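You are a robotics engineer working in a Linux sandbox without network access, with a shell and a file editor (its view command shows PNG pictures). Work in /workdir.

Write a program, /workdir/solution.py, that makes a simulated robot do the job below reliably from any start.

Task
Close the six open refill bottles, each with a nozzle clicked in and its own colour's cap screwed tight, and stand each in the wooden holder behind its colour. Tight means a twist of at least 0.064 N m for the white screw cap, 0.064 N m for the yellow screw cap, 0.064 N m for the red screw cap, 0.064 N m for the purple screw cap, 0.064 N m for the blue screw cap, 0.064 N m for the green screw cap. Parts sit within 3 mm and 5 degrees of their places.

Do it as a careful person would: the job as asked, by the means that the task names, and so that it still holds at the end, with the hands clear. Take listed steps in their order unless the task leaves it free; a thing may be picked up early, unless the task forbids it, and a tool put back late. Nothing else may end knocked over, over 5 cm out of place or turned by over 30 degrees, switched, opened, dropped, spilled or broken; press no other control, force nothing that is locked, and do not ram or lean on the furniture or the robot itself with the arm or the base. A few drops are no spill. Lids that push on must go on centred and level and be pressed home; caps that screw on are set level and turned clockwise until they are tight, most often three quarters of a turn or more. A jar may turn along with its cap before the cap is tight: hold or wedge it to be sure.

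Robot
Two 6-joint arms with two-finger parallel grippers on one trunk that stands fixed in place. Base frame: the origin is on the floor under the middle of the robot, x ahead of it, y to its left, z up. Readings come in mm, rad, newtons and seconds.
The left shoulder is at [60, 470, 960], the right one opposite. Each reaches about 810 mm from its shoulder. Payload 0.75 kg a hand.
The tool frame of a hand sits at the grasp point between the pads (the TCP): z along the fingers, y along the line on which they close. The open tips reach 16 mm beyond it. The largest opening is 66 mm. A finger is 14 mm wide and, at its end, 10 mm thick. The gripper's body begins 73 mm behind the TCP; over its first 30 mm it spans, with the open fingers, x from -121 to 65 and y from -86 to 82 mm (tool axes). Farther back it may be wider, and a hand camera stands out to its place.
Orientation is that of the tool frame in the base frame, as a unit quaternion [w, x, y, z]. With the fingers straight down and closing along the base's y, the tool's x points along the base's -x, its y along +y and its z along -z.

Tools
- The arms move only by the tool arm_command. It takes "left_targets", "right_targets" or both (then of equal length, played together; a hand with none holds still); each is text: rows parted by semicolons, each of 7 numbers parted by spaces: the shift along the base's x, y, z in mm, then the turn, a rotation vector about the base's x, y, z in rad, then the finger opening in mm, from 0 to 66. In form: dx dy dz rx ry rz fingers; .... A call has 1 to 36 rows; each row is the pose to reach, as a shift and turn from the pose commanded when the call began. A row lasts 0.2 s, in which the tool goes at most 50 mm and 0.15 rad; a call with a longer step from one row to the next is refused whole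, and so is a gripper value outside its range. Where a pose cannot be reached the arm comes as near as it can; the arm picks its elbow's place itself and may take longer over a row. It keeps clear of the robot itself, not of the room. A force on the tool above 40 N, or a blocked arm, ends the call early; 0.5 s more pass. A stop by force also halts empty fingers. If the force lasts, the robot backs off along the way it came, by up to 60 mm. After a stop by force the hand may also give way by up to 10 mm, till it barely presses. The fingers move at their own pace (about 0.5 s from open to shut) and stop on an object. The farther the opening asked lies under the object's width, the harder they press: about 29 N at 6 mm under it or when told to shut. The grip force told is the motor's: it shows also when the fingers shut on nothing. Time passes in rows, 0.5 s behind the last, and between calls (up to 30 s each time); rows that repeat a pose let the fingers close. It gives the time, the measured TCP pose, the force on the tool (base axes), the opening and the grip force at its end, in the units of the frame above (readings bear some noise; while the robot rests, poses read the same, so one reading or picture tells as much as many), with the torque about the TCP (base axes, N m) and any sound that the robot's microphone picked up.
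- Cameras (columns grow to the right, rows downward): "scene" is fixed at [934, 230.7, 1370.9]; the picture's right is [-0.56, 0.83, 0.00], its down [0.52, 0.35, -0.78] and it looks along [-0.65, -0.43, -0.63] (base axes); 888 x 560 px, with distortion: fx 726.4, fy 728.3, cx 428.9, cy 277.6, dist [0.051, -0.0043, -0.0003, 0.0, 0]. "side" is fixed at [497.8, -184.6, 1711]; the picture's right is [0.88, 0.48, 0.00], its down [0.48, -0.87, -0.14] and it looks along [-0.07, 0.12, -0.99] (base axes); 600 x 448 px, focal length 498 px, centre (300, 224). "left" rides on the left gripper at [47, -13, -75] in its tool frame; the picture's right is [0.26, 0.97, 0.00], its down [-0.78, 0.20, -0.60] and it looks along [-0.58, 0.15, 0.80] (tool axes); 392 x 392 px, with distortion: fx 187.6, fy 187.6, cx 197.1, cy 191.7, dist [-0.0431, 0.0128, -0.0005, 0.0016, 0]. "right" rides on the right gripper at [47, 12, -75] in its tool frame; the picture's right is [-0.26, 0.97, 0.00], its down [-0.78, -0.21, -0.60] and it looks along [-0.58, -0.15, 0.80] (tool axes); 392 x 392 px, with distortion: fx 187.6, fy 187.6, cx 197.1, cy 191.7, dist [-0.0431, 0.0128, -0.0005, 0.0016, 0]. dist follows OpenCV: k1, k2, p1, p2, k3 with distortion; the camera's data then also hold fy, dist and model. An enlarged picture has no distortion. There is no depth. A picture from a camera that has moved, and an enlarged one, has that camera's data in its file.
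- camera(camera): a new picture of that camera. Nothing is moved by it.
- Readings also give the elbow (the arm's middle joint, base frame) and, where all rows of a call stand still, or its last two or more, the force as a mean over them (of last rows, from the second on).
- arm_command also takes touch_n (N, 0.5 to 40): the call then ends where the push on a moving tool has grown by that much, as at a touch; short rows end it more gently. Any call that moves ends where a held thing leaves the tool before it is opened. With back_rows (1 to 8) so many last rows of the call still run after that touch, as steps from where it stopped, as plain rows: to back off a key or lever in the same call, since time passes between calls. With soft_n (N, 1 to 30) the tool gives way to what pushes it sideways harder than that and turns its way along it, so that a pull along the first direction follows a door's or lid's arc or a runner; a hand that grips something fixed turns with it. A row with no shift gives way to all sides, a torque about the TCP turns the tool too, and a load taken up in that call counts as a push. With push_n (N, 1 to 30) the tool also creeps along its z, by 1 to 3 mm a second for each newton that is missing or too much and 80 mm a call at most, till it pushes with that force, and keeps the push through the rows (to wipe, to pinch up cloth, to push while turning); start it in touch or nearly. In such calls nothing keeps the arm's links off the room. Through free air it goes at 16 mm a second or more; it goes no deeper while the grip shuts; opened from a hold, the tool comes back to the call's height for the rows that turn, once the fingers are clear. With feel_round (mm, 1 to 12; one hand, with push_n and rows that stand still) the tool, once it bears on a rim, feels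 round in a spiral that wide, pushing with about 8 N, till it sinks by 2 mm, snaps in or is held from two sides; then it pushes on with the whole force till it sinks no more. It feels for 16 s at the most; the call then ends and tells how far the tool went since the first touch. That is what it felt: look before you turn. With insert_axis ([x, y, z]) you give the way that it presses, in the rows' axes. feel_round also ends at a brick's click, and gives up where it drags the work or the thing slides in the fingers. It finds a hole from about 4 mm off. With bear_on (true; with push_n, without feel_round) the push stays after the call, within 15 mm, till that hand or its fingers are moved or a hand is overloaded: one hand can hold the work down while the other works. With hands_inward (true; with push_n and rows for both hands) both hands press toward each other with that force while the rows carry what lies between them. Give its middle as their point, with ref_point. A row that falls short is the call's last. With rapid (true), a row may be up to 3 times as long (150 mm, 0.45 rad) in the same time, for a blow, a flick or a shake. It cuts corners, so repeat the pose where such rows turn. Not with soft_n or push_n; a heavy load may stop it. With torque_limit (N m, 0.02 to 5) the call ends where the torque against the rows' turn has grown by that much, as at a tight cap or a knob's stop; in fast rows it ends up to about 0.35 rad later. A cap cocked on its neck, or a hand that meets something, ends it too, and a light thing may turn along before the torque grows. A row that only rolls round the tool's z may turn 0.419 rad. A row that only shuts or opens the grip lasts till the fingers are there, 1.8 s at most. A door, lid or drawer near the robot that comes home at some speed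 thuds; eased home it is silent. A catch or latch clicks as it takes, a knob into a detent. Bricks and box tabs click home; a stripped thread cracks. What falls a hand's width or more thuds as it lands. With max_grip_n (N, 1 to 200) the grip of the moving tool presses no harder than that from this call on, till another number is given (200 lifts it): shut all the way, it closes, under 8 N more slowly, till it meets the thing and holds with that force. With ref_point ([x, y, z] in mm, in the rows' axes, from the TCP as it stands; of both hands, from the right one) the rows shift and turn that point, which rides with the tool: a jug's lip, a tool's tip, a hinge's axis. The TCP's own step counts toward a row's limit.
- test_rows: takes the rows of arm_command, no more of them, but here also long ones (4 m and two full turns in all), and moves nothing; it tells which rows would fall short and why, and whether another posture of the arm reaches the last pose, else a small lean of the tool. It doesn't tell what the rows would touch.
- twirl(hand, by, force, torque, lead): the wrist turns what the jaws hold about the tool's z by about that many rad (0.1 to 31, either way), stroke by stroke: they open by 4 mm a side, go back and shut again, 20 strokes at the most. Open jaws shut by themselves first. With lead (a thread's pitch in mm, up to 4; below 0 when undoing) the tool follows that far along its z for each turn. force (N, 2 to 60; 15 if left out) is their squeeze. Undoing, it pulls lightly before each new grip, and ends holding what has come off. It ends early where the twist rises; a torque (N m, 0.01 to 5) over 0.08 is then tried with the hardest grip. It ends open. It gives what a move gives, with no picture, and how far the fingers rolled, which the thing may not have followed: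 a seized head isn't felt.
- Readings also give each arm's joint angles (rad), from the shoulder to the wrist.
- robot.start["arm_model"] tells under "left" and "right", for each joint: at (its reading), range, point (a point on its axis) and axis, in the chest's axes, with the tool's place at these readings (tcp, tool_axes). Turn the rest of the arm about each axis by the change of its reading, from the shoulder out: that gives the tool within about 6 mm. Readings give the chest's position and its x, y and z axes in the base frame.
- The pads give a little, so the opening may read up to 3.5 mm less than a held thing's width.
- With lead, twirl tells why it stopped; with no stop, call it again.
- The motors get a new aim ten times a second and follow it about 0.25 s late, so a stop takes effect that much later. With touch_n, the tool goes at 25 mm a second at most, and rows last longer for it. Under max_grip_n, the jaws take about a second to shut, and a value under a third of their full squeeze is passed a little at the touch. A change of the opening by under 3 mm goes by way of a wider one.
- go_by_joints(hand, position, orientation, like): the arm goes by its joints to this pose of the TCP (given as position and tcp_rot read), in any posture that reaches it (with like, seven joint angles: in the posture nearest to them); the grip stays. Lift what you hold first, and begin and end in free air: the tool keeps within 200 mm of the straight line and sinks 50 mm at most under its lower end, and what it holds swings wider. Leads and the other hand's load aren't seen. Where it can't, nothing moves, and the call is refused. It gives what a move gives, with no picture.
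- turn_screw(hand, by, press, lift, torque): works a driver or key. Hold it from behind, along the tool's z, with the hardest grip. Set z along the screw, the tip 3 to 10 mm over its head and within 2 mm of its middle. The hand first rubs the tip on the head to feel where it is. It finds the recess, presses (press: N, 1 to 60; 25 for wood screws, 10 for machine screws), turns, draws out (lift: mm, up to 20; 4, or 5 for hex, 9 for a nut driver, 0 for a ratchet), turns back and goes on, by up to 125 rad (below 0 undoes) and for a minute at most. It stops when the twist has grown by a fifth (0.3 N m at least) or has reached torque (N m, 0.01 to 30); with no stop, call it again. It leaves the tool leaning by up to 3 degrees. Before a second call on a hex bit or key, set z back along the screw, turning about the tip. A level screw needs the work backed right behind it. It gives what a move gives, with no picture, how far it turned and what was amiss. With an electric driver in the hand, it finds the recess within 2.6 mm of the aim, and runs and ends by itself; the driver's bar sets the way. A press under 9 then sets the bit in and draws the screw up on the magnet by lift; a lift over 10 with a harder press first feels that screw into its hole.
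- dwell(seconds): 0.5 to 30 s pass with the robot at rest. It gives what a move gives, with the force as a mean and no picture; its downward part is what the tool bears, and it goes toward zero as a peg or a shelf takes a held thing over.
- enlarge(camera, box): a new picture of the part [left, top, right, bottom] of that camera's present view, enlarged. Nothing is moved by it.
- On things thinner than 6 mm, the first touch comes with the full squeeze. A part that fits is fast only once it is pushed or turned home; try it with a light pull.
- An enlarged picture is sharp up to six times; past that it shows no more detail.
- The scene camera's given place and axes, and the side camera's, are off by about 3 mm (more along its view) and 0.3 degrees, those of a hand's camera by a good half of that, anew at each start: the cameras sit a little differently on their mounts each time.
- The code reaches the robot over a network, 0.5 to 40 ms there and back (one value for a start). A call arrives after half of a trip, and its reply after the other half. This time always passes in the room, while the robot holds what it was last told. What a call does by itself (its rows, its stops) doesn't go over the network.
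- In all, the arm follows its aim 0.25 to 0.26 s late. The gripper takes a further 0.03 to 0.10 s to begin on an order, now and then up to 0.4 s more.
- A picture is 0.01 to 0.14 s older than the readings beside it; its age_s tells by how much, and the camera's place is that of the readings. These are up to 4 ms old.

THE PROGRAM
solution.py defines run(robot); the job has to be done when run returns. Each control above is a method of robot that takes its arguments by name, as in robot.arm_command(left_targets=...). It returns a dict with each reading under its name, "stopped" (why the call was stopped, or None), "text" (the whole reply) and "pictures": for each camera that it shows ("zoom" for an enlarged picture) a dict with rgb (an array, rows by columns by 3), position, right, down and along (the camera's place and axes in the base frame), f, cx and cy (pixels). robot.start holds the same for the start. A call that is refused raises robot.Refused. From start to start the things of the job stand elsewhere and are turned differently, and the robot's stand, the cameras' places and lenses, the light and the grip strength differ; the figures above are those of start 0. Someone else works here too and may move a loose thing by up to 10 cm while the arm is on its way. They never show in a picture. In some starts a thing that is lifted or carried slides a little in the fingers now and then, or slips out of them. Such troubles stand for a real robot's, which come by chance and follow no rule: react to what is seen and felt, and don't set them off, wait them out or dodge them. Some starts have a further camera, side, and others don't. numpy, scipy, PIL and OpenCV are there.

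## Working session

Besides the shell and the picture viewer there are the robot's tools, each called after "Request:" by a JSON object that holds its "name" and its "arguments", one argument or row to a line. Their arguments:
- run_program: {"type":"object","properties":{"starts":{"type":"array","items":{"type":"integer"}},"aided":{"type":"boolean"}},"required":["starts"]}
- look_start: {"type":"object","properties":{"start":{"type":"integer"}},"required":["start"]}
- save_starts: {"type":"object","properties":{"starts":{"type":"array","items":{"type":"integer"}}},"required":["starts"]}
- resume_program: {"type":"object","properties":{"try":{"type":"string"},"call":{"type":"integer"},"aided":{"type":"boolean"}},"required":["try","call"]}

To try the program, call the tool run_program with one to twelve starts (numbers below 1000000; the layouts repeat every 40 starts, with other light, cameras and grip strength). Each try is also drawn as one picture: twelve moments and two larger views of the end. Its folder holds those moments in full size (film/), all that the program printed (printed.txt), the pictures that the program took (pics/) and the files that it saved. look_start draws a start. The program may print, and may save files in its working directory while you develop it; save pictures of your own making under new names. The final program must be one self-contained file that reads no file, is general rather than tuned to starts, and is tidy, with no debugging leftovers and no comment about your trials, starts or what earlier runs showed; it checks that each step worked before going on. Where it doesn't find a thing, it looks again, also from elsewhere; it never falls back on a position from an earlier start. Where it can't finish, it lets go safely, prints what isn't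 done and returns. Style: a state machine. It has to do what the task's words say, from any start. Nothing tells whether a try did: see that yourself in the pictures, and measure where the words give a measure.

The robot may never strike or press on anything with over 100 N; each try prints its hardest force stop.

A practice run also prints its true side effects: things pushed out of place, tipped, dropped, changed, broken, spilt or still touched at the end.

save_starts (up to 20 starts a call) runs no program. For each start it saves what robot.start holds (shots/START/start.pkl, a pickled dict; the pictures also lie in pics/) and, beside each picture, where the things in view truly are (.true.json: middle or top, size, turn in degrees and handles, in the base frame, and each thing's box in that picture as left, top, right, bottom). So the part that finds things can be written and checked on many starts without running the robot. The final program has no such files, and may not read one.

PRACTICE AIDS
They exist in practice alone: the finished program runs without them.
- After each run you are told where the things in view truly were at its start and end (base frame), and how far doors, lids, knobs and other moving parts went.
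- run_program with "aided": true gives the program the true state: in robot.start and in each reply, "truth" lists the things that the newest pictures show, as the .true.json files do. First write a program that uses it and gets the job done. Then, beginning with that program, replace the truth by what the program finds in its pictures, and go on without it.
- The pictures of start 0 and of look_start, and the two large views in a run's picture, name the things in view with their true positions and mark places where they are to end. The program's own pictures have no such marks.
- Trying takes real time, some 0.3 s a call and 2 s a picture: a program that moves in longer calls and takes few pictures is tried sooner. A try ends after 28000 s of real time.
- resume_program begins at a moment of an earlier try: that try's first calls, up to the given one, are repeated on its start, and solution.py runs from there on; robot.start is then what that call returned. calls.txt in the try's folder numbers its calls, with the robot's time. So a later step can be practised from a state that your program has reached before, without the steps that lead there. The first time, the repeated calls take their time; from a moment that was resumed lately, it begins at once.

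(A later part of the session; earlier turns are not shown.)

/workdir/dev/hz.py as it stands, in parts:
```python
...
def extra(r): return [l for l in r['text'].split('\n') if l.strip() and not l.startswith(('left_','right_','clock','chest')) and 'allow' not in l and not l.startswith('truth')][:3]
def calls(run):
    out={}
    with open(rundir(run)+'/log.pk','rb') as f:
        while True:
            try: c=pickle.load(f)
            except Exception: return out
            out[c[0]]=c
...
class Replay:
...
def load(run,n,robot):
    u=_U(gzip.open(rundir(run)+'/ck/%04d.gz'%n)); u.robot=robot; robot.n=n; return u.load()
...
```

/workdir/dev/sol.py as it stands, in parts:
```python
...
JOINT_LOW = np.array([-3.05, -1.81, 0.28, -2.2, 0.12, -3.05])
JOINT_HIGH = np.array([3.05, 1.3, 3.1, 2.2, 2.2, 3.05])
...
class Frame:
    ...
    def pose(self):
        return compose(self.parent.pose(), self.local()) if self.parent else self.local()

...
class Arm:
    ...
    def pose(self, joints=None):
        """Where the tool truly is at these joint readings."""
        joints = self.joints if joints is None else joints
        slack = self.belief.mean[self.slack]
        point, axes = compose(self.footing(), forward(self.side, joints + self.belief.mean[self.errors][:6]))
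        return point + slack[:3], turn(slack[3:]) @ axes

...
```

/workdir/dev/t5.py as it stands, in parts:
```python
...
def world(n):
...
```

```bash
cd /workdir; cat src/p9_job.py; cat dev/hz.py dev/ed.py dev/tr.py
```

```text
# ---------------------------------------------------------------------------
# The job, as a state machine: each state does its part and returns the next.
# ---------------------------------------------------------------------------

PATIENCE = 7
MOST_CARRIES = 6
MOST_STROKES = 7
TILES = corners(np.arange(270, 760, 120), np.arange(-420, 450, 140), (TABLE + 25,))
STAGES = {"nozzle": "has no nozzle clicked in", "cap": "has no cap on", "screw": "is not screwed tight",
          "shelve": "is not in the holder"}


class Job:
    """A step is a colour with the stage that its bottle has come to."""

    def __init__(self, robot):
        self.robot, self.world = robot, World(robot)
        self.planner = Planner(self.world)
        self.hands = Hands(self.world, self.planner)
        self.labels, self.holes, self.workplaces = np.zeros((6, 4)), {}, {}
        self.step = self.carry = None
        self.failures, self.efforts = collections.Counter(), collections.Counter()
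        self.blocked, self.lost, self.tightened = set(), set(), set()
        self.inspected = False
        self.state = self.find_holder

    def advance(self):
        try:
            self.state = self.state()
        except (Trouble, self.robot.Refused) as trouble:
            print(f"Trouble: {trouble}.")
            self.failures[self.step] += 1
            if isinstance(trouble, Blocked):
                self.blocked.add(self.step)
            hopeless = self.failures[self.step] > PATIENCE + 3 or self.failures.total() > 10 * PATIENCE
            self.state = self.give_up if hopeless else self.recover

    def stage(self, colour):
        """What a colour's bottle needs next."""
        bottle = self.world.bottles[colour]
        if colour in self.tightened:
            return None if bottle.seen and bottle.parent is self.world.holder else "shelve"
        if bottle.shape is CLOSED_BOTTLE or self.world.riders(bottle, "cap"):
            return "screw"
        return "cap" if bottle.shape is PLUGGED_BOTTLE else "nozzle"

    def sought(self):
        return [thing for thing in self.world.missing() if thing not in self.lost]

    def scan(self, view, centre, lying=False):
        """Study a view, and seek what is missing round a point in it."""
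        world = self.world
        world.study(view)
        parts = [thing for thing in self.sought() if thing is not world.holder]
        if parts and find_parts(world, view, parts, norm(BENCH - centre[:2]) < 150, lying):
            world.study(view)
        shown, bare = bareness(world, view)
        self.planner.shown += shown
        self.planner.bare += bare
        if world.holder.seen and not self.holes:
            self.labels += label_samples(world, view)

    def nearest_arm(self, point):
        held = self.world.held()
        return held[0].parent if held else self.world.arms[min(SIDES, key=lambda side: norm(point - SHOULDER[side]))]

    def park(self):
        for arm in self.world.arms.values():
            self.hands.park(arm)

    def undertake(self, carry):
        """Settle on a carry, unless the step has had too many."""
        self.efforts[self.step] += 1
        if np.isinf(carry.cost) or self.efforts[self.step] > MOST_CARRIES + self.failures[self.step]:
            raise Blocked(f"there is no way to carry the {carry.thing} to its place")
        self.carry, self.inspected = carry, False
        return self.take

    def undertake_aside(self, thing):
        """Settle on a carry that stands a thing on the bench near by."""
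        spots = self.planner.nearest_spots(thing)
        if not spots:
            raise Blocked(f"there is no room for the {thing}")
        return self.undertake(min((self.planner.route(thing, Spot(spot)) for spot in spots[:12:4]),
                                  key=lambda carry: carry.cost))

    def check_place(self, bottle):
        """A bottle that does not stand upright on its hole's floor does not count as shelved."""
        hole = self.holes[bottle.colour]
        if bottle.parent is hole.carrier and (norm(bottle.pose()[0] - hole.origin()) > 4 or bottle.lean() > 0.08):
            bottle.hand_over(None, np.zeros(6))
            raise Trouble(f"the {bottle} does not stand properly in the holder")

    # The states ---------------------------------------------------------------

    def find_holder(self):
        world, hands = self.world, self.hands
        self.park()
        views = itertools.chain((world.picture(name) for name in world.fixed),
                                (world.picture(self.nearest_arm(tile).side) for tile in TILES[14:21]
                                 if hands.outlook(self.nearest_arm(tile), tile, 0)))
        for view in views:
            score, pose = find_holder(world, view)
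            if score > 0.55:
                world.holder.turn_up(pose, spread([8, 8, 0.1], [0, 0, 0.03]))
                if world.holder in world.study(view):
                    return self.choose if self.holes else self.survey
        print("The holder was not found.")
        return self.give_up

    def survey(self):
        """Look over the bench round the holder, and learn the errors of both arms on the way."""
        world, holder = self.world, self.world.holder
        front, along = place(holder.pose(), np.array([-70.0, -40.0, 25.0])), holder.pose()[1][:, 1]
        for centre in (front + along * run for run in (0, -170, 170)):
            for name in world.fixed:
                self.scan(world.picture(name, centre, 130), centre)
        for arm, inward in zip(world.arms.values(), (1, -1)):
            for run, swivel in ((60, 0), (150, 1.0), (0, -1.0)):
                centre = front + along * run * inward
                if self.hands.outlook(arm, centre, swivel * inward):
                    world.study(world.picture(arm.side))
                    self.scan(world.picture(arm.side, centre, 130), centre)
        holes = {colour: Socket(holder, HOLDER.holes[index] * [1, 1, 0] + Z * HOLDER.floor, IN_HOLE)
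                 for colour, index in label_order(self.labels).items()}
        reach = {colour: min(norm(holes[colour].origin() - point) for point in SHOULDER.values()) for colour in holes}
        self.holes = {colour: holes[colour] for colour in sorted(holes, key=reach.get, reverse=True)}
        self.planner.take_stock()
        return self.choose

    def search(self):
        """Seek what is missing: first where it was last, then ever farther off and from the hands."""
        world, hands = self.world, self.hands
        if world.holder in self.sought():
            return self.find_holder
        first = self.sought()[0]
        focus = first.middle() if first.witnesses else world.holder.middle()
        focus = np.r_[focus[:2], TABLE + 25]
        tiles = [focus, *sorted(TILES, key=lambda tile: norm(tile - focus))]
        self.park()
        for by_hand, centres in ((False, tiles[:1]), (True, tiles[:1]), (False, tiles[1:]), (True, tiles[1:22])):
            for index, centre in enumerate(centres):
                arm = self.nearest_arm(centre)
                if by_hand and not hands.outlook(arm, centre, 0.8 * (index % 3 - 1) * (index > 0)):
                    continue
                for name in [arm.side] if by_hand else world.fixed:
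                    self.scan(world.picture(name, centre, 130), centre, lying=True)
                    if first.seen:
                        world.study_closely(world.fixed, [first], 50)
                    first.seen &= bool(first.witnesses)
                    if first.seen:
                        self.planner.take_stock()
                        return self.choose
        print(f"The {first} was not found.")
        self.lost.add(first)
        self.hands.forget(first)
        return self.choose

    def choose(self):
        world = self.world
        if self.sought():
            return self.search
        if world.held():
            return self.deliver
        steps = [(colour, self.stage(colour)) for colour in self.holes if world.bottles[colour].seen]
        steps = [step for step in steps if step[1] and step not in self.blocked and self.failures[step] < PATIENCE]
        if not steps:
            return self.finish if self.inspected else self.inspect
        self.step = min(steps, key=lambda step: step[1] != "nozzle")
        return {"nozzle": self.plan_nozzle, "cap": self.plan_cap,
                "screw": self.plan_screwing, "shelve": self.plan_shelving}[self.step[1]]

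    def plan_nozzle(self):
        world, planner = self.world, self.planner
        bottle = world.bottles[self.step[0]]
        if bottle.lies():
            return self.undertake_aside(bottle)
        goal = Socket(bottle, Z * NOZZLE_SEAT, IN_MOUTH)
        nozzles = world.riders(bottle) or [thing for thing in world.riders(None, "nozzle") if thing.seen]
        if not nozzles:
            raise Blocked(f"there is no nozzle for the {bottle}")
        best = min((planner.direct(nozzle, goal) for nozzle in nozzles),
                   key=lambda carry: (carry.cost, carry.station.cost))
        return self.undertake(best if best.cost < 6 * CARRY_COST else planner.route(best.thing, goal))

    def plan_cap(self):
        colour, planner = self.step[0], self.planner
        bottle, cap = self.world.bottles[colour], self.world.caps[colour]
        if not cap.seen:
            raise Blocked(f"the {cap} is missing")
        if bottle.lies() or norm(self.workplaces.get(colour, 0) - bottle.pose()[0]) > 8:
            spot = planner.workplace(bottle, self.holes[colour], cap)
            self.workplaces[colour] = bottle.pose()[0] if spot is None else spot
            if spot is not None:
                return self.undertake(planner.route(bottle, Spot(spot)))
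        return self.undertake(planner.route(cap, Socket(bottle, Z * CAP_REST, ON_NECK)))

    def plan_screwing(self):
        """A bottle whose cap cannot be turned where it stands is moved; a cap that is loose comes off first."""
        colour, world, planner = self.step[0], self.world, self.planner
        bottle, cap = world.bottles[colour], world.caps[colour]
        if not bottle.lies() and np.isfinite(planner.screw_costs(bottle.pose()[0], [bottle, cap]).min()):
            return self.screw
        if bottle.shape is not CLOSED_BOTTLE:
            if not bottle.lies() and cap.local()[0][2] > CAP_REST - 1:
                self.workplaces.pop(colour, None)
                return self.undertake_aside(cap)
            world.join(bottle)
        return self.undertake(planner.route(bottle, Spot(planner.workplace(bottle, self.holes[colour]))))

    def plan_shelving(self):
        return self.undertake(self.planner.route(self.world.bottles[self.step[0]], self.holes[self.step[0]]))

    def take(self):
        self.hands.take(self.carry.thing, self.carry.station)
        return self.deliver

    def deliver(self):
        thing, goal = self.carry.thing, self.carry.goal
        self.hands.put(thing, goal)
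        self.blocked.clear()
        if goal.fitting is IN_MOUTH and thing in self.world.things:
            if thing.local()[0][2] > NOZZLE_SEAT + 0.7:
                raise Trouble(f"the nozzle in the {goal.carrier} has not clicked in")
            self.world.plug(goal.carrier)
        elif goal.fitting is IN_HOLE:
            self.check_place(thing)
        return self.choose

    def screw(self):
        bottle, cap = self.world.bottles[self.step[0]], self.world.caps[self.step[0]]
        self.efforts[self.step, "strokes"] += 1
        if self.efforts[self.step, "strokes"] > MOST_STROKES + self.failures[self.step]:
            raise Blocked(f"the {cap} does not get tight")
        if bottle.shape is CLOSED_BOTTLE:
            self.world.part(bottle)
        if self.hands.stroke(bottle, cap):
            self.world.join(bottle)
            self.tightened.add(bottle.colour)
        return self.choose

    def recover(self):
        """Get the hands up and clear after a trouble; a load that keeps failing is set down, to be taken anew."""
        for arm in self.world.arms.values():
            self.hands.rise(arm)
        if self.world.held() and (self.step in self.blocked or self.failures[self.step] >= 3):
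            return self.put_aside
        return self.choose if self.holes else self.find_holder

    def put_aside(self):
        for thing in self.world.held():
            self.hands.put_aside(thing)
        self.blocked.discard(self.step)
        return self.choose

    def inspect(self):
        """A last look at the holder, from the fixed cameras and from a hand."""
        world, holder = self.world, self.world.holder
        self.inspected = True
        self.park()
        for centre in (place(holder.pose(), np.array([0.0, run, 50.0])) for run in (-70, 70)):
            for name in world.fixed:
                world.study(world.picture(name, centre, 110))
        arm = self.nearest_arm(holder.middle())
        if self.hands.outlook(arm, holder.middle(), 0):
            world.study(world.picture(arm.side))
        for bottle in world.riders(holder):
            self.check_place(bottle)
        return self.choose

    def give_up(self):
        """Let go of a load on the bench, or failing that as low as the arm will go."""
        for thing in self.world.held():
            for attempt in (self.hands.put_aside, self.hands.let_go):
                with contextlib.suppress(Trouble, self.robot.Refused):
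                    if thing.held():
                        attempt(thing)
        return self.finish

    def finish(self):
        with contextlib.suppress(Trouble, self.robot.Refused):
            self.park()
        for colour, bottle in self.world.bottles.items():
            if self.stage(colour):
                print(f"Not done: the {bottle} {STAGES[self.stage(colour)]}.")
        return None


def run(robot):
    job = Job(robot)
    while job.state:
        job.advance()
"""development harness: logs, checkpoints, replay"""
import sys,pickle,time,json,os,gzip,glob,traceback,copyreg
sys.path.insert(0,'/workdir/dev')
import sol
from sol import *
np.set_printoptions(precision=2,suppress=True,linewidth=220)
class Rec:
    def __init__(s,robot):
        s._r=robot; s.start=robot.start; s.Refused=robot.Refused; s.n=0; s.last=robot.start; s.f=open('log.pk','wb'); s.truth={}; s.note(robot.start)
    def note(s,r):
        if 'truth' in r: s.tr=r['truth']
    def __getattr__(s,n):
        f=getattr(s._r,n)
        def g(**kw):
            s.n+=1
            try: r=f(**kw)
            except s.Refused as e:
                pickle.dump((s.n,n,kw,str(e)),s.f); s.f.flush(); T('REFUSED',e); raise
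            q=dict(r)
            if 'pictures' in q: q['pictures']={k:{a:b for a,b in p.items() if a!='rgb'} for k,p in q['pictures'].items()}
            pickle.dump((s.n,n,kw,q),s.f); s.f.flush(); s.note(r)
            if 'clock' in r:
                s.last=r; x=extra(r)
                if x or r.get('stopped'): T('   !',s.n,r.get('stopped'),x)
            return r
        return g
def extra(r): return [l for l in r['text'].split('\n') if l.strip() and not l.startswith(('left_','right_','clock','chest')) and 'allow' not in l and not l.startswith('truth')][:3]
def calls(run):
    out={}
    with open(rundir(run)+'/log.pk','rb') as f:
        while True:
            try: c=pickle.load(f)
            except Exception: return out
            out[c[0]]=c
def rundir(run): return glob.glob('/workdir/runs/%03d_start%s'%(int(str(run).split('_')[0]),(str(run).split('_')+['*'])[1]))[0]
_FILES={}
def picfile(run,n):
    if run not in _FILES:
        fs=sorted((f for f in glob.glob(rundir(run)+'/pics/*.png') if int(os.path.basename(f).split('_')[0])),key=lambda f:int(os.path.basename(f).split('_')[0]))
        ns=[k for k,c in calls(run).items() if c[1] in('camera','enlarge') and not isinstance(c[3],str)]
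        _FILES[run]=dict(zip(ns[::-1],fs[::-1]))
    return _FILES[run][n]
def picture(run,c):
    r=dict(c[3]); r['pictures']={k:dict(p,rgb=cv2.imread(picfile(run,c[0]))[...,::-1].copy()) for k,p in r['pictures'].items()}
    return r
class Done(BaseException): pass
class Replay:
    class Refused(Exception): pass
    def __init__(s,run,stop=1e9): s.run=run; s.c=calls(run); s.n=0; s.stop=stop; s.last={'clock':0}; s.tr=[]
    def __getattr__(s,n):
        def g(**kw):
            s.n+=1
            if s.n>s.stop or s.n not in s.c: raise Done()
            c=s.c[s.n]
            if c[1]!=n: print('DIVERGED at',s.n,n,'logged',c[1]); raise Done()
            if isinstance(c[3],str): raise s.Refused(c[3])
            r=picture(s.run,c) if c[3].get('pictures') else c[3]
            if 'truth' in r: s.tr=r['truth']
            if 'clock' in r: s.last=r
            return r
        return g
def _bare(d): v=View.__new__(View); v.__dict__.update(d); return v
class _P(pickle.Pickler):
    def persistent_id(s,o):
        if isinstance(o,(Rec,Replay)): return 'robot'
        if isinstance(o,(Lathe,Rack,Fitting)):
            for k,v in vars(sol).items():
                if v is o: return k
    def reducer_override(s,o):
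        if isinstance(o,View): return _bare,({k:v for k,v in vars(o).items() if k not in('rgb','smooth','layers')},)
        return NotImplemented
class _U(pickle.Unpickler):
    def persistent_load(s,i): return s.robot if i=='robot' else getattr(sol,i)
def save(job,robot):
    os.makedirs('ck',exist_ok=True); p='ck/%04d.gz'%robot.n
    if not os.path.exists(p):
        with gzip.open(p,'wb',1) as f: _P(f).dump(job)
def load(run,n,robot):
    u=_U(gzip.open(rundir(run)+'/ck/%04d.gz'%n)); u.robot=robot; robot.n=n; return u.load()
def cks(run): return sorted(int(os.path.basename(p)[:4]) for p in glob.glob(rundir(run)+'/ck/*.gz'))
OUT=[None]
def T(*a):
    if OUT[0]: print(*a,file=OUT[0],flush=True)
def tag(t): return (t.colour[0]+t.kind[0].upper()) if t.kind in('bottle','cap') else t.kind[0].upper()
def true_of(robot,t):
    """true centre minus believed centre, true tilt, true yaw"""
    c=[x for x in getattr(robot,'tr',[]) if t.kind in x['name'].split()[-1] and (t.kind in('nozzle','holder') or x['name'].startswith(t.colour))]
    if not c: return None
    mid=place(t.pose(),Z*{'bottle':35,'cap':20.1,'nozzle':15.3,'holder':12}[t.kind])
    x=min(c,key=lambda x:norm(np.array(x['centre'])-mid)); return np.array(x['centre'])-mid,x['tilt'],x['yaw']
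def err(robot,t):
    e=true_of(robot,t) if 'tr' in vars(robot) else None
    return '' if e is None or (t.kind=='nozzle' and norm(e[0])>25) else '%s:[%.1f %.1f %.1f]t%d/%.0f'%(tag(t),*e[0],e[1],np.degrees(t.lean()))
HOOK=[None]
def wrap(cls,name,before=None,after=None):
    f=getattr(cls,name)
    def g(s,*a,**k):
        if before: before(s,*a,**k)
        r=f(s,*a,**k)
        if after: after(s,r,*a,**k)
        return r
    g.__name__=name; setattr(cls,name,g)
def _obs(W,fits,view,things=None):
    cam=[k for k,c in W.cameras.items() if c is view.camera][0]
    T('    pic',W.robot.n,cam,'f%.0f'%view.focal[0],' '.join('%s%d%s'%(tag(t.thing),round(f*100),'' if t.share>.6 else '~') for t,f in fits.items()))
    if HOOK[0]: HOOK[0](W,view,fits)
wrap(World,'observe',after=_obs)
wrap(Hands,'peer',after=lambda s,r,arm,things,*a:T('   peer',*[err(s.world.robot,t) for t in things],*(['local',t.local()[0],np.degrees(t.local()[1][:2,2])] if (t:=things[0]).parent else [])))
def _bear(s,r,arm,thing,point,sink,force=None,roll=0,**k): T('   bear',s.world.robot.n,'F',force,'off',thing.pose()[0]-point,'lean %.1f'%np.degrees(thing.lean()),'f',arm.force,'mz',arm.moment[2],'w',arm.width,'q5 %.2f'%arm.joints[5])
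wrap(Hands,'bear',after=_bear)
def _settle(s,r,pose,tol,**k): g=gap(s.pose(),pose); T('   settle',s.robot.n,g[:3],np.degrees(g[3:]),'fz',s.force[2])
wrap(Arm,'settle',after=_settle)
wrap(Arm,'grip',after=lambda s,r,o,**k:T('   grip',s.robot.n,o,'w',s.width,s.squeeze))
wrap(Hands,'sink',after=lambda s,r,arm,thing,goal,mark,off:T('   sink',s.world.robot.n,mark,r,thing.pose()[0]-goal.origin(),'f',arm.force))
def _stroke(s,r,b,c):
    R=s.world.robot; a,k=(true_of(R,t) if 'tr' in vars(R) else None for t in(b,c))
    T('  stroke',r,'h %.2f'%c.local()[0][2],'rel yaw',(k[2]-a[2])%360 if a and k else None,'mz',np.array(MZ)); MZ.clear()
MZ=[]
wrap(Hands,'bear',after=lambda s,r,arm,thing,point,sink,force=None,roll=0:MZ.append(arm.moment[2]) if roll else None)
wrap(Hands,'stroke',after=_stroke)
def _take(s,thing,st,*a): T('  take',thing,st.arm.side,'at',thing.pose()[0].round(),'tilt %.0f'%np.degrees(np.arccos(min(1,-st.pose[1][2,2]))),'q',st.arm.solve(st.pose),'cost %.1f'%st.cost)
wrap(Hands,'take',before=_take)
wrap(Hands,'put',before=lambda s,thing,goal:T('  put',thing,'to',goal.carrier,goal.origin().round()))
def report(job):
    R=job.robot; T('  world',' '.join((err(R,t) or tag(t))+('' if t.seen else '?')+'w%d'%len(t.witnesses) for t in job.world.things))
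    for a in job.world.arms.values(): T('  arm',a.side,a.belief.mean[a.errors][:6]*1000,a.belief.mean[a.errors][6:9],'mount',a.belief.mean[a.camera.part][:3])
def drive(job,robot,until=None,ck=True):
    t0=time.time(); real=sol.__dict__.get('print',print)
    def both(*a): T('PRINT',*a); (print(robot.n,*a) if ck else None)
    sol.print=both
    try:
        while job.state:
            name=job.state.__name__
            if ck: save(job,robot)
            if until and until(job): break
            if name!='choose': T('== %d %s %s t=%.0f real=%.0f cpu=%.0f'%(robot.n,name,job.step,robot.last['clock'],time.time()-t0,time.process_time()))
            job.advance()
            if name in('survey','search'): report(job)
    except Done: pass
    except Exception: T(traceback.format_exc()); raise
    T('END',robot.n,'real=%.0f cpu=%.0f'%(time.time()-t0,time.process_time()))
def make(resume=None,until=None,prep=None,blind=False):
    def run(robot):
        robot=Rec(robot); OUT[0]=open('trace.txt','w')
        if blind and not resume and int(robot.start['left_position'][0])%2:
            robot.start=dict(robot.start,pictures={k:v for k,v in robot.start['pictures'].items() if k!='side'})
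        T('CAMS',list(robot.start.get('pictures',())))
        job=load(*resume,robot) if resume else Job(robot)
        if resume: job.state=getattr(job,job.state.__name__)
        if prep: prep(job)
        drive(job,robot,until)
    return run
def draw(W,view,s=2,fits=None):
    im=cv2.resize(view.rgb[...,::-1],None,fx=s,fy=s,interpolation=cv2.INTER_CUBIC)
    for t in (fits or {t:None for t in W.traces(view,W.placed())}):
        for u in t.pixels(): cv2.circle(im,tuple(np.round(((u+0.5)*s-0.5)*8).astype(int).tolist()),6,(255,0,255),-1,cv2.LINE_AA,3)
        if fits: cv2.putText(im,'%s%.0f'%(tag(t.thing),fits[t]*100),tuple((t.pixels().mean(0)*s).astype(int).tolist()),0,0.45,(0,255,255),1)
    cv2.putText(im,str(W.robot.n),(4,16),0,0.6,(0,0,255),2)
    return im
def tile(ims,cols,out,scale=1):
    h=max(i.shape[0] for i in ims);w=max(i.shape[1] for i in ims);rows=(len(ims)+cols-1)//cols
    S=np.zeros((rows*h,cols*w,3),np.uint8)
    for k,i in enumerate(ims): S[k//cols*h:k//cols*h+i.shape[0],k%cols*w:k%cols*w+i.shape[1]]=i
    if scale!=1: S=cv2.resize(S,None,fx=scale,fy=scale,interpolation=cv2.INTER_AREA)
    cv2.imwrite(out,S,[cv2.IMWRITE_JPEG_QUALITY,90])
def replay(run,pics,verbose=False,height=560,cols=3):
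    """draws the fits in the given pictures, replaying from the checkpoint before each"""
    ims=[]; OUT[0]=sys.stdout if verbose else None
    def hook(W,view,fits):
        if W.robot.n in want: shots[W.robot.n]=draw(W,view,height/view.size[1],fits)
    HOOK[0]=hook; groups={}; shots={}
    for p in pics: groups.setdefault(max(c for c in cks(run) if c<p),[]).append(p)
    for c,want in groups.items():
        R=Replay(run,max(want)); job=load(run,c,R); drive(job,R,ck=False)
    ims=[shots[k][:,max(0,(shots[k].shape[1]-height)//2):][:,:height] if len(shots)>2 else shots[k] for k in sorted(shots)]
    if ims: tile(ims,min(cols,len(ims)),'/workdir/view/a.jpg')
    return job
if __name__=='__main__':
    replay(sys.argv[1],[int(a) for a in sys.argv[2:] if a.isdigit()],'-v' in sys.argv,900 if '-b' in sys.argv else 520)
import glob
def sub(old,new,count=1):
    hits=[f for f in sorted(glob.glob('/workdir/src/p*.py')) if old in open(f).read()]
    assert len(hits)==1,(hits,old)
    s=open(hits[0]).read(); assert count==0 or s.count(old)==count,(s.count(old),old); open(hits[0],'w').write(s.replace(old,new))
def between(a,b,new):
    hits=[f for f in sorted(glob.glob('/workdir/src/p*.py')) if a in open(f).read()]
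    assert len(hits)==1,(hits,a)
    s=open(hits[0]).read(); i=s.index(a); j=s.index(b,i+1) if b else len(s); open(hits[0],'w').write(s[:i]+new+s[j:])
def build(): exec(open('/workdir/dev/build.py').read())
from hz import *
run,name,a,b=sys.argv[1],sys.argv[2],int(sys.argv[3]),int(sys.argv[4]); C=calls(run); last=None
for n in range(a,b):
    if n not in C or isinstance(C[n][3],str): continue
    r=C[n][3]; x=[(x['centre'],x['tilt']) for x in r.get('truth',[]) if name in x['name']]
    s=sys.argv[5] if len(sys.argv)>5 else 'right'
    if 'clock' in r and s+'_position' in r: print(n,r['clock'],r[s+'_position'],r[s+'_grip_width'],r[s+'_force'],x if x!=last else '')
    elif x!=last: print(n,C[n][1],x)
    last=x
```

```bash
cd /workdir; ls runs | tail -15; awk '/^== 2[23456][0-9] /,0' runs/031_start45/trace.txt | head -90 | cut -c1-220
```

```text
029_start2
029_start3
030_start3
031_start42
031_start44
031_start45
031_start46
031_start47
031_start56
031_start57
031_start58
031_start61
031_start65
031_start72
031_start76
== 251 recover ('white', 'nozzle') t=371 real=1052 cpu=144
== 252 search ('white', 'nozzle') t=384 real=1056 cpu=144
    pic 253 scene f1833 H79 rB73 yB83 gB80 bB83 pB68 wB1 gC71 bC75 pC72 wC71 N73~ N68
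    pic 254 side f2147 H71 rB63 gB59 pB60 wB0 yC68~ N53
    pic 256 right f470 H56~ rB91~ bB0~ wB0~ yC92 gC75 bC100~ N23~ N84~
    pic 256 right f470 H56~ rB92~ bB0~ wB0~ yC90 gC75 bC100~ N17 N84~
    pic 257 scene f1777 H78 rB62 yB82~ gB81 bB86 pB68 wB0 yC85 gC77 bC80 pC73 wC70 N68
    pic 258 side f2121 H65 rB62 gB71 bB60 wB0 yC75 bC78 pC80 N57
    pic 258 side f2121 H64 rB61 gB70 bB59 wB18 yC74 bC78 pC78 N56
    pic 258 side f2121 H64 rB61 gB70 bB59 wB18 yC74 bC78 pC78 N56
    pic 259 scene f1932 H99~ rB64 yB83 gB81 bB82 pB69 wB0~ yC84 gC66 bC79 pC71 wC72 N74
    pic 260 side f2171 H72~ rB59 yB66~ gB79 bB67 pB57 wB10~ yC70 bC74 wC60 N100~
    pic 260 side f2171 H72~ rB59 yB66~ gB79 bB67 pB57 wB8~ yC70 bC74 wC60 N100~
    pic 261 scene f1712 H82 rB91~ yB84 gB81 bB83 pB70 wB0 rC91 yC74 gC75 bC81 wC70 N72
    pic 262 side f2188 H76 yB75 gB75 pB61 wB10 bC70 wC55
    pic 262 side f2188 H76 yB75 gB75 pB61 wB10 bC70 wC55
    pic 263 scene f1879 H82~ yB80 gB81 bB83 pB69 wB0 rC83 yC82 gC74 bC79 wC60
    pic 264 side f2238 H68~ yB68 gB74 pB61 wB17 rC90 yC64~ bC70 wC66
    pic 264 side f2238 H68~ yB68 gB74 pB61 wB17 rC90 yC64~ bC70 wC66
    pic 265 scene f1842 H80~ rB66 gB79~ bB82 yC88 gC83~ pC68 N71
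    pic 266 side f2051 H59~ rB69 bB65~ pC64 N54
    pic 267 scene f1614 H78 rB67 gB81 bB86 pB69 wB85~ yC85 gC82 bC81 pC79 wC64~ N71
    pic 268 scene f4473 H96~ yB97~ pB80~ wB91~
    pic 269 side f3676 H94 yB89~ gB68 pB58 wB0~ bC98~ wC33~
    pic 269 side f3676 H94 yB89~ gB68 pB58 wB0~ bC98~ wC57~
  world H:[0.2 0.6 0.0]t0/0w6 rB:[0.3 0.4 0.1]t0/0w7 yB:[1.2 0.9 0.0]t0/0w8 gB:[1.0 0.2 0.1]t0/0w8 bB:[-0.0 0.6 0.1]t0/0w7 pB:[0.6 0.7 0.0]t0/0w7 wB:[-144.4 -216.6 155.8]t5/91w1 rC:[1.5 0.6 -0.1]t0/0w6 yC:[0.3 0.7 -0.2]t
  arm left [ -0.26   7.75 -15.44 -12.86  10.87  37.57] [-0.92  2.4   1.67] mount [ 1.38 -0.09 -0.22]
  arm right [ 19.22   3.84  -0.18 -36.07 -10.56   5.59] [-1.66 -0.38 -1.39] mount [ 1.94  1.25 -0.29]
== 269 deliver ('white', 'nozzle') t=401 real=1398 cpu=237
  put nozzle to white bottle [514.  36. 763.]
    pic 270 right f402 H19~ rB19 bB0~ yC82 gC15 bC60~ pC33~ N10~ N34~
    pic 270 right f402 H18~ rB70 yC84 gC71 bC60~ pC82~ N13 N25~
    pic 270 right f402 H18~ rB70 bB0~ yC84 gC70 bC60~ pC82~ N6~ N25~
PRINT Trouble: the nozzle cannot be set down there the way it is held.
== 270 recover ('white', 'nozzle') t=401 real=1406 cpu=240
== 270 put_aside ('white', 'nozzle') t=401 real=1406 cpu=240
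   ! 272 None ['heard: snap']
   ! 273 stopped in row 2 (right hand): the force on the tool passed its limit at 44 N (the readings are from after the stop); the commanded pose is now the measured one ['stops so far: 1, the hardest at 44 N', 'stopped 
   settle 273 [ 7.15 11.91 33.32] [ 3.51 -2.4   0.1 ] fz -0.9
   ! 274 None ['stops so far: 1, the hardest at 44 N']
   grip 274 0 w 10.8 33.3
PRINT Trouble: the right arm was stopped: stopped in row 2 (right hand): the force on the tool passed its limit at 44 N (the readings are from after the stop); the commanded pose is now the measured one.
== 274 recover ('white', 'nozzle') t=494 real=1425 cpu=241
   ! 275 None ['stops so far: 1, the hardest at 44 N']
== 275 put_aside ('white', 'nozzle') t=495 real=1427 cpu=241
   ! 276 None ['stops so far: 1, the hardest at 44 N']
   ! 277 None ['stops so far: 1, the hardest at 44 N']
   ! 278 None ['stops so far: 1, the hardest at 44 N']
   ! 279 stopped in row 2 (right hand): the force on the tool passed its limit at 46 N (the readings are from after the stop); the commanded pose is now the measured one ['stops so far: 2, the hardest at 46 N', 'stopped 
   settle 279 [ 6.42 10.15 33.2 ] [ 3.44 -2.16 -0.22] fz 1.0
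   ! 280 None ['stops so far: 2, the hardest at 46 N']
   grip 280 0 w 10.8 34.0
PRINT Trouble: the right arm was stopped: stopped in row 2 (right hand): the force on the tool passed its limit at 46 N (the readings are from after the stop); the commanded pose is now the measured one.
== 280 recover ('white', 'nozzle') t=500 real=1436 cpu=241
   ! 281 None ['stops so far: 2, the hardest at 46 N']
== 281 put_aside ('white', 'nozzle') t=501 real=1438 cpu=241
   ! 282 None ['stops so far: 2, the hardest at 46 N']
   ! 283 None ['stops so far: 2, the hardest at 46 N']
   ! 284 None ['stops so far: 2, the hardest at 46 N']
   ! 285 None ['stops so far: 2, the hardest at 46 N']
   ! 286 stopped in row 2 (right hand): the force on the tool passed its limit at 42 N (the readings are from after the stop); the commanded pose is now the measured one ['stops so far: 3, the hardest at 46 N', 'stopped 
   settle 286 [ 6.51  8.65 32.95] [ 3.08 -1.72 -0.03] fz 2.0
   ! 287 None ['stops so far: 3, the hardest at 46 N']
   grip 287 0 w 10.8 33.4
PRINT Trouble: the right arm was stopped: stopped in row 2 (right hand): the force on the tool passed its limit at 42 N (the readings are from after the stop); the commanded pose is now the measured one.
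== 287 recover ('white', 'nozzle') t=507 real=1448 cpu=241
   ! 288 None ['stops so far: 3, the hardest at 46 N']
== 288 put_aside ('white', 'nozzle') t=508 real=1450 cpu=241
   ! 289 None ['stops so far: 3, the hardest at 46 N']
   ! 290 None ['stops so far: 3, the hardest at 46 N']
   ! 291 None ['stops so far: 3, the hardest at 46 N']
   ! 292 None ['stops so far: 3, the hardest at 46 N']
   ! 293 stopped in row 2 (right hand): the force on the tool passed its limit at 40 N (the readings are from after the stop); the commanded pose is now the measured one ['stops so far: 4, the hardest at 46 N', 'stopped 
   settle 293 [ 5.18  8.12 33.27] [ 2.79 -1.92 -0.04] fz 1.4
   ! 294 None ['stops so far: 4, the hardest at 46 N']
   grip 294 0 w 10.8 33.3
PRINT Trouble: the right arm was stopped: stopped in row 2 (right hand): the force on the tool passed its limit at 40 N (the readings are from after the stop); the commanded pose is now the measured one.
== 294 recover ('white', 'nozzle') t=514 real=1461 cpu=241
   ! 295 None ['stops so far: 4, the hardest at 46 N']
== 295 put_aside ('white', 'nozzle') t=514 real=1463 cpu=241
   ! 296 None ['stops so far: 4, the hardest at 46 N']
   ! 297 None ['stops so far: 4, the hardest at 46 N']
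   ! 298 None ['stops so far: 4, the hardest at 46 N']
   ! 299 stopped in row 2 (right hand): the force on the tool passed its limit at 45 N (the readings are from after the stop); the commanded pose is now the measured one ['stops so far: 5, the hardest at 46 N', 'stopped 
   settle 299 [ 6.29 11.17 32.99] [ 3.53 -2.38  0.04] fz 4.5
   ! 300 None ['stops so far: 5, the hardest at 46 N']
   grip 300 0 w 10.8 32.9
PRINT Trouble: the right arm was stopped: stopped in row 2 (right hand): the force on the tool passed its limit at 45 N (the readings are from after the stop); the commanded pose is now the measured one.
== 300 recover ('white', 'nozzle') t=519 real=1473 cpu=242
   ! 301 None ['stops so far: 5, the hardest at 46 N']
```

```bash
cd /workdir; awk '/^== (9[0-9]|1[0-2][0-9]) /,0' runs/031_start58/trace.txt | head -70 | cut -c1-220
```

```text
== 109 plan_nozzle ('purple', 'nozzle') t=220 real=817 cpu=155
== 109 take ('purple', 'nozzle') t=220 real=826 cpu=157
  take nozzle right at [498. -85. 755.] tilt 16 q [ 0.79  0.96  0.98 -0.26  1.08  1.04] cost 4.0
    pic 112 right f188 bB82~ N78 N71 N88 N82 N89
    pic 113 scene f2668 H83~ gB81~ bB87 wB88 gC66~ pC72 N91 N92 N90 N88 N90
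    pic 115 right f667 N96 N0~ N0
    pic 115 right f667 N96 N0~ N0
   peer N:[3.1 3.6 -0.1]t0/0
   settle 116 [-0.19  0.06 -0.84] [-0.06 -0.03 -0.26] fz 2.3
    pic 117 right f576 N91 N95
   peer N:[3.1 3.6 -0.1]t0/0
   settle 117 [-0.27 -0.27 -0.96] [-0.05 -0.03 -0.26] fz 2.3
   grip 118 0 w 13.2 24.9
== 118 deliver ('purple', 'nozzle') t=231 real=846 cpu=159
  put nozzle to purple bottle [342.  61. 812.]
    pic 120 right f411 N80 N92 N76 N87
    pic 122 right f188 H52 yB87~ pB77 rC91 wC70 N54
    pic 122 right f188 H52 yB87~ pB77 rC91 wC72 N73
    pic 123 scene f2193 H89 rB75~ yB77 gB88 bB98~ pB85 wB91 rC85~ gC72 bC84 pC61 wC82 N23~
   settle 124 [-1.53 -1.29 -0.06] [ 0.2  -0.25  0.36] fz -1.0
   grip 125 0 w 13.2 24.9
PRINT Trouble: the right arm was stopped: it fell short.
== 125 recover ('purple', 'nozzle') t=242 real=881 cpu=163
PRINT Trouble: the right arm cannot reach that far.
== 125 recover ('purple', 'nozzle') t=242 real=881 cpu=163
PRINT Trouble: the right arm cannot reach that far.
== 125 recover ('purple', 'nozzle') t=242 real=881 cpu=163
PRINT Trouble: the right arm cannot reach that far.
== 125 recover ('purple', 'nozzle') t=242 real=881 cpu=163
PRINT Trouble: the right arm cannot reach that far.
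== 125 recover ('purple', 'nozzle') t=242 real=881 cpu=163
PRINT Trouble: the right arm cannot reach that far.
== 125 recover ('purple', 'nozzle') t=242 real=881 cpu=163
PRINT Trouble: the right arm cannot reach that far.
== 125 recover ('purple', 'nozzle') t=242 real=881 cpu=163
PRINT Trouble: the right arm cannot reach that far.
== 125 recover ('purple', 'nozzle') t=242 real=881 cpu=163
PRINT Trouble: the right arm cannot reach that far.
== 125 recover ('purple', 'nozzle') t=242 real=881 cpu=163
PRINT Trouble: the right arm cannot reach that far.
END 125 real=881 cpu=163
```

```bash
cd /workdir; awk '/^== 21[0-9] /,/^== 252 /' runs/031_start45/trace.txt | cut -c1-200; cd dev; python3 tr.py 031_45 'white' 222 252 | cut -c1-260
```

```text
222 enlarge [([464.0, -127.0, 787.0], 3), ([394.0, 4.0, 770.0], 0)]
223 enlarge [([465.0, -127.0, 788.0], 3), ([394.0, 4.0, 770.0], 0)]
224 enlarge [([465.0, -127.0, 789.0], 3), ([394.0, 4.0, 770.0], 0)]
225 347.2 [457.4, -131.9, 846.6] 10.8 [-3.5, -2.5, -0.3] [([466.0, -126.0, 789.0], 3), ([394.0, 4.0, 770.0], 0)]
226 348.0 [458.3, -131.4, 845.8] 10.8 [-0.3, 0.3, 0.7] [([467.0, -125.0, 789.0], 3), ([394.0, 4.0, 770.0], 0)]
227 348.7 [456.9, -133.7, 842.7] 10.8 [-0.2, 0.4, 1.2] [([466.0, -128.0, 786.0], 3), ([394.0, 4.0, 770.0], 0)]
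228 349.4 [458.1, -133.3, 845.4] 10.8 [0.0, 0.9, -2.4] [([467.0, -128.0, 788.0], 3), ([394.0, 4.0, 770.0], 0)]
229 350.2 [458.1, -132.9, 845.9] 10.8 [3.1, 1.7, -1.6] [([467.0, -127.0, 789.0], 3), ([394.0, 4.0, 770.0], 0)]
230 352.2 [458.7, -129.9, 842.5] 10.8 [-2.6, -1.6, 7.7] [([468.0, -124.0, 786.0], 3), ([394.0, 4.0, 770.0], 0)]
231 353.7 [456.6, -130.9, 842.8] 10.8 [1.5, 1.9, -2.9] [([466.0, -125.0, 786.0], 4), ([394.0, 4.0, 770.0], 0)]
232 354.4 [456.6, -131.9, 843.7] 10.8 [0.0, 0.8, -2.9] [([466.0, -125.0, 787.0], 4), ([394.0, 4.0, 770.0], 0)]
233 355.2 [457.7, -133.0, 844.4] 10.8 [-0.8, 1.0, -2.3] [([467.0, -127.0, 787.0], 4), ([394.0, 4.0, 770.0], 0)]
234 357.1 [459.3, -131.7, 842.6] 10.8 [-2.6, -1.4, 6.3] [([469.0, -125.0, 786.0], 4), ([394.0, 4.0, 770.0], 0)]
235 358.7 [457.9, -133.5, 843.0] 10.8 [0.0, -0.2, -2.4] [([467.0, -127.0, 786.0], 4), ([394.0, 4.0, 770.0], 0)]
236 359.5 [458.0, -132.9, 845.5] 10.8 [1.5, 2.1, -2.9] [([467.0, -126.0, 789.0], 4), ([394.0, 4.0, 770.0], 0)]
237 360.3 [458.5, -131.2, 847.1] 10.8 [3.6, 2.2, -1.9] [([468.0, -124.0, 790.0], 5), ([394.0, 4.0, 770.0], 0)]
238 361.0 [456.6, -131.5, 845.9] 10.8 [-0.2, -1.5, 0.7] [([466.0, -125.0, 789.0], 5), ([394.0, 4.0, 770.0], 0)]
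239 361.8 [456.2, -131.4, 842.7] 10.8 [-2.8, -1.6, 1.3] [([465.0, -125.0, 786.0], 4), ([394.0, 4.0, 770.0], 0)]
240 362.5 [457.4, -132.7, 843.0] 10.8 [1.1, 1.2, -1.6] [([466.0, -126.0, 786.0], 4), ([394.0, 4.0, 770.0], 0)]
241 363.2 [457.8, -132.7, 844.1] 10.8 [2.6, 0.9, -2.0] [([467.0, -126.0, 787.0], 4), ([394.0, 4.0, 770.0], 0)]
242 365.2 [460.0, -130.5, 842.6] 10.8 [-0.6, -0.9, 4.0] [([470.0, -123.0, 786.0], 5), ([394.0, 4.0, 770.0], 0)]
243 366.5 [456.5, -132.9, 843.3] 10.8 [0.3, 0.4, -3.4] [([467.0, -125.0, 787.0], 7), ([394.0, 4.0, 770.0], 0)]
244 367.3 [457.2, -132.0, 845.6] 10.8 [0.2, 1.2, -1.8] [([468.0, -124.0, 789.0], 7), ([394.0, 4.0, 770.0], 0)]
245 369.2 [459.3, -130.8, 842.4] 10.8 [-1.7, -1.4, 6.4] [([471.0, -123.0, 786.0], 8), ([394.0, 4.0, 770.0], 0)]
246 370.8 [457.2, -133.1, 843.0] 10.8 [-0.8, 0.9, -3.7] [([468.0, -124.0, 787.0], 10), ([394.0, 4.0, 770.0], 0)]
248 enlarge [([469.0, -124.0, 788.0], 10), ([394.0, 4.0, 770.0], 0)]
249 enlarge [([469.0, -124.0, 789.0], 10), ([394.0, 4.0, 770.0], 0)]
250 enlarge [([470.0, -123.0, 790.0], 10), ([394.0, 4.0, 770.0], 0)]
251 enlarge [([470.0, -123.0, 791.0], 10), ([394.0, 4.0, 770.0], 0)]
```

```bash
cd /workdir/dev; python3 - <<'E'
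from hz import *
C=calls('031_58')
for n in range(119,126):
    c=C[n]
    print(n,c[1], {k:(v if len(str(v))<900 else str(v)[-900:]) for k,v in c[2].items()})
    if 'right_position' in c[3]: print('   ',c[3]['right_position'],c[3]['right_joint angles'],c[3]['right_tcp_rot'],extra(c[3]))
R=Replay('031_58'); job=load('031_58',125,R); a=job.world.arms['right']; print(a.joints,a.command,a.pose()); print(JOINT_LOW,JOINT_HIGH)
E
```

```text
119 arm_command {'right_targets': '2.32640 2.68410 25.04769 0.01434 -0.01303 0.00137 0.00000; 3.83723 4.63951 50.16930 0.02884 -0.02586 0.00297 0.00000; 2.77864 3.87945 77.01371 0.02919 -0.02541 0.00406 0.00000; 1.71467 3.11304 103.86545 0.02954 -0.02499 0.00526 0.00000; 0.64354 2.33571 130.72584 0.02988 -0.02461 0.00659 0.00000'}
    [505.3, -86.9, 886.1] [0.787, 0.843, 0.0, 0.846, -0.232, 1.333, 0.969] [0.125, 0.071, 0.989, -0.028] []
120 enlarge {'camera': 'right', 'box': [107, 75, 282, 249]}
121 arm_command {'right_targets': '6.28067 41.80707 -3.24137 -0.00660 -0.00823 0.57980 0.00000; -55.17271 49.84366 -3.24611 -0.00684 -0.01273 0.69577 0.00000; -63.99050 58.11953 -3.31125 -0.00725 -0.01393 0.81349 0.00000; -72.88345 66.22963 -3.17840 -0.00700 -0.01876 0.93057 0.00000; -81.63641 74.58582 -10.85131 -0.01190 -0.00886 1.04865 0.00000; -90.55717 82.75618 -18.35307 -0.01457 -0.00196 1.16666 0.00000; -99.61436 90.70905 -19.24144 -0.01499 0.00034 1.28465 0.00000; -108.85584 98.56223 -19.93215 -0.01329 -0.00080 1.40332 0.00000; -117.63425 106.82880 -19.77900 -0.01248 -0.00214 1.52081 0.00000; -126.69068 114.91721 -19.46050 -0.00945 -0.00693 1.63935 0.00000; -135.41480 123.23440 -19.23768 -0.00862 -0.00871 1.75614 0.00000; -144.52474 131.17714 -18.91320 -0.00542 -0.01368 1.87431 0.00000; -153.15789 139.62808 -18.60935 -0.00448 -0.01591 1.99034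 0.00000; -162.32889 147.30544 -18.32794 -0.00138 -0.02095 2.10788 0.00000'}
    [345.7, 59.3, 885.4] [1.0, 0.89, 0.0, 0.766, 0.234, 1.337, -0.995] [-0.074, 0.822, -0.553, -0.117] []
122 camera {'camera': 'right'}
123 enlarge {'camera': 'scene', 'box': [232, 226, 540, 421]}
124 arm_command {'right_targets': '0.42180 0.06830 -16.71621 -0.09865 -0.02758 -0.00328 0.00000; 0.09117 -0.11088 -33.27326 -0.19503 -0.05400 -0.00110 0.00000'}
    [344.3, 59.5, 852.4] [1.051, 1.112, 0.0, 0.417, 0.08, 1.583, -0.911] [-0.012, 0.831, -0.555, -0.041] []
125 arm_command {'right_targets': '0.00000 0.00000 0.00000 0.00000 0.00000 0.00000 0.00000'}
    [344.5, 59.3, 852.4] [1.051, 1.112, 0.0, 0.417, 0.079, 1.583, -0.911] [-0.011, 0.831, -0.555, -0.041] []
[ 1.05  1.11  0.42  0.08  1.58 -0.91] [ 1.05  1.09  0.41  0.08  1.58 -0.91] (array([340.45,  60.78, 854.33]), array([[ 0.31, -0.95, -0.03],
       [-0.95, -0.31,  0.08],
       [-0.09,  0.  , -1.  ]]))
[-3.05 -1.81  0.28 -2.2   0.12 -3.05] [3.05 1.3  3.1  2.2  2.2  3.05]
```

```bash
cd /workdir; grep -n "^== " runs/031_start45/trace.txt | sed -n 20,40p; awk '/^== 1[89][0-9] take .*white/,/^== 252 /' runs/031_start45/trace.txt | cut -c1-200 | head -70
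```

```text
318:== 269 deliver ('white', 'nozzle') t=401 real=1398 cpu=237
324:== 270 recover ('white', 'nozzle') t=401 real=1406 cpu=240
325:== 270 put_aside ('white', 'nozzle') t=401 real=1406 cpu=240
332:== 274 recover ('white', 'nozzle') t=494 real=1425 cpu=241
334:== 275 put_aside ('white', 'nozzle') t=495 real=1427 cpu=241
343:== 280 recover ('white', 'nozzle') t=500 real=1436 cpu=241
345:== 281 put_aside ('white', 'nozzle') t=501 real=1438 cpu=241
355:== 287 recover ('white', 'nozzle') t=507 real=1448 cpu=241
357:== 288 put_aside ('white', 'nozzle') t=508 real=1450 cpu=241
367:== 294 recover ('white', 'nozzle') t=514 real=1461 cpu=241
369:== 295 put_aside ('white', 'nozzle') t=514 real=1463 cpu=241
378:== 300 recover ('white', 'nozzle') t=519 real=1473 cpu=242
380:== 301 put_aside ('white', 'nozzle') t=520 real=1475 cpu=242
389:== 306 recover ('white', 'nozzle') t=525 real=1485 cpu=242
391:== 307 put_aside ('white', 'nozzle') t=526 real=1486 cpu=242
400:== 312 recover ('white', 'nozzle') t=531 real=1495 cpu=242
402:== 313 put_aside ('white', 'nozzle') t=532 real=1497 cpu=242
```

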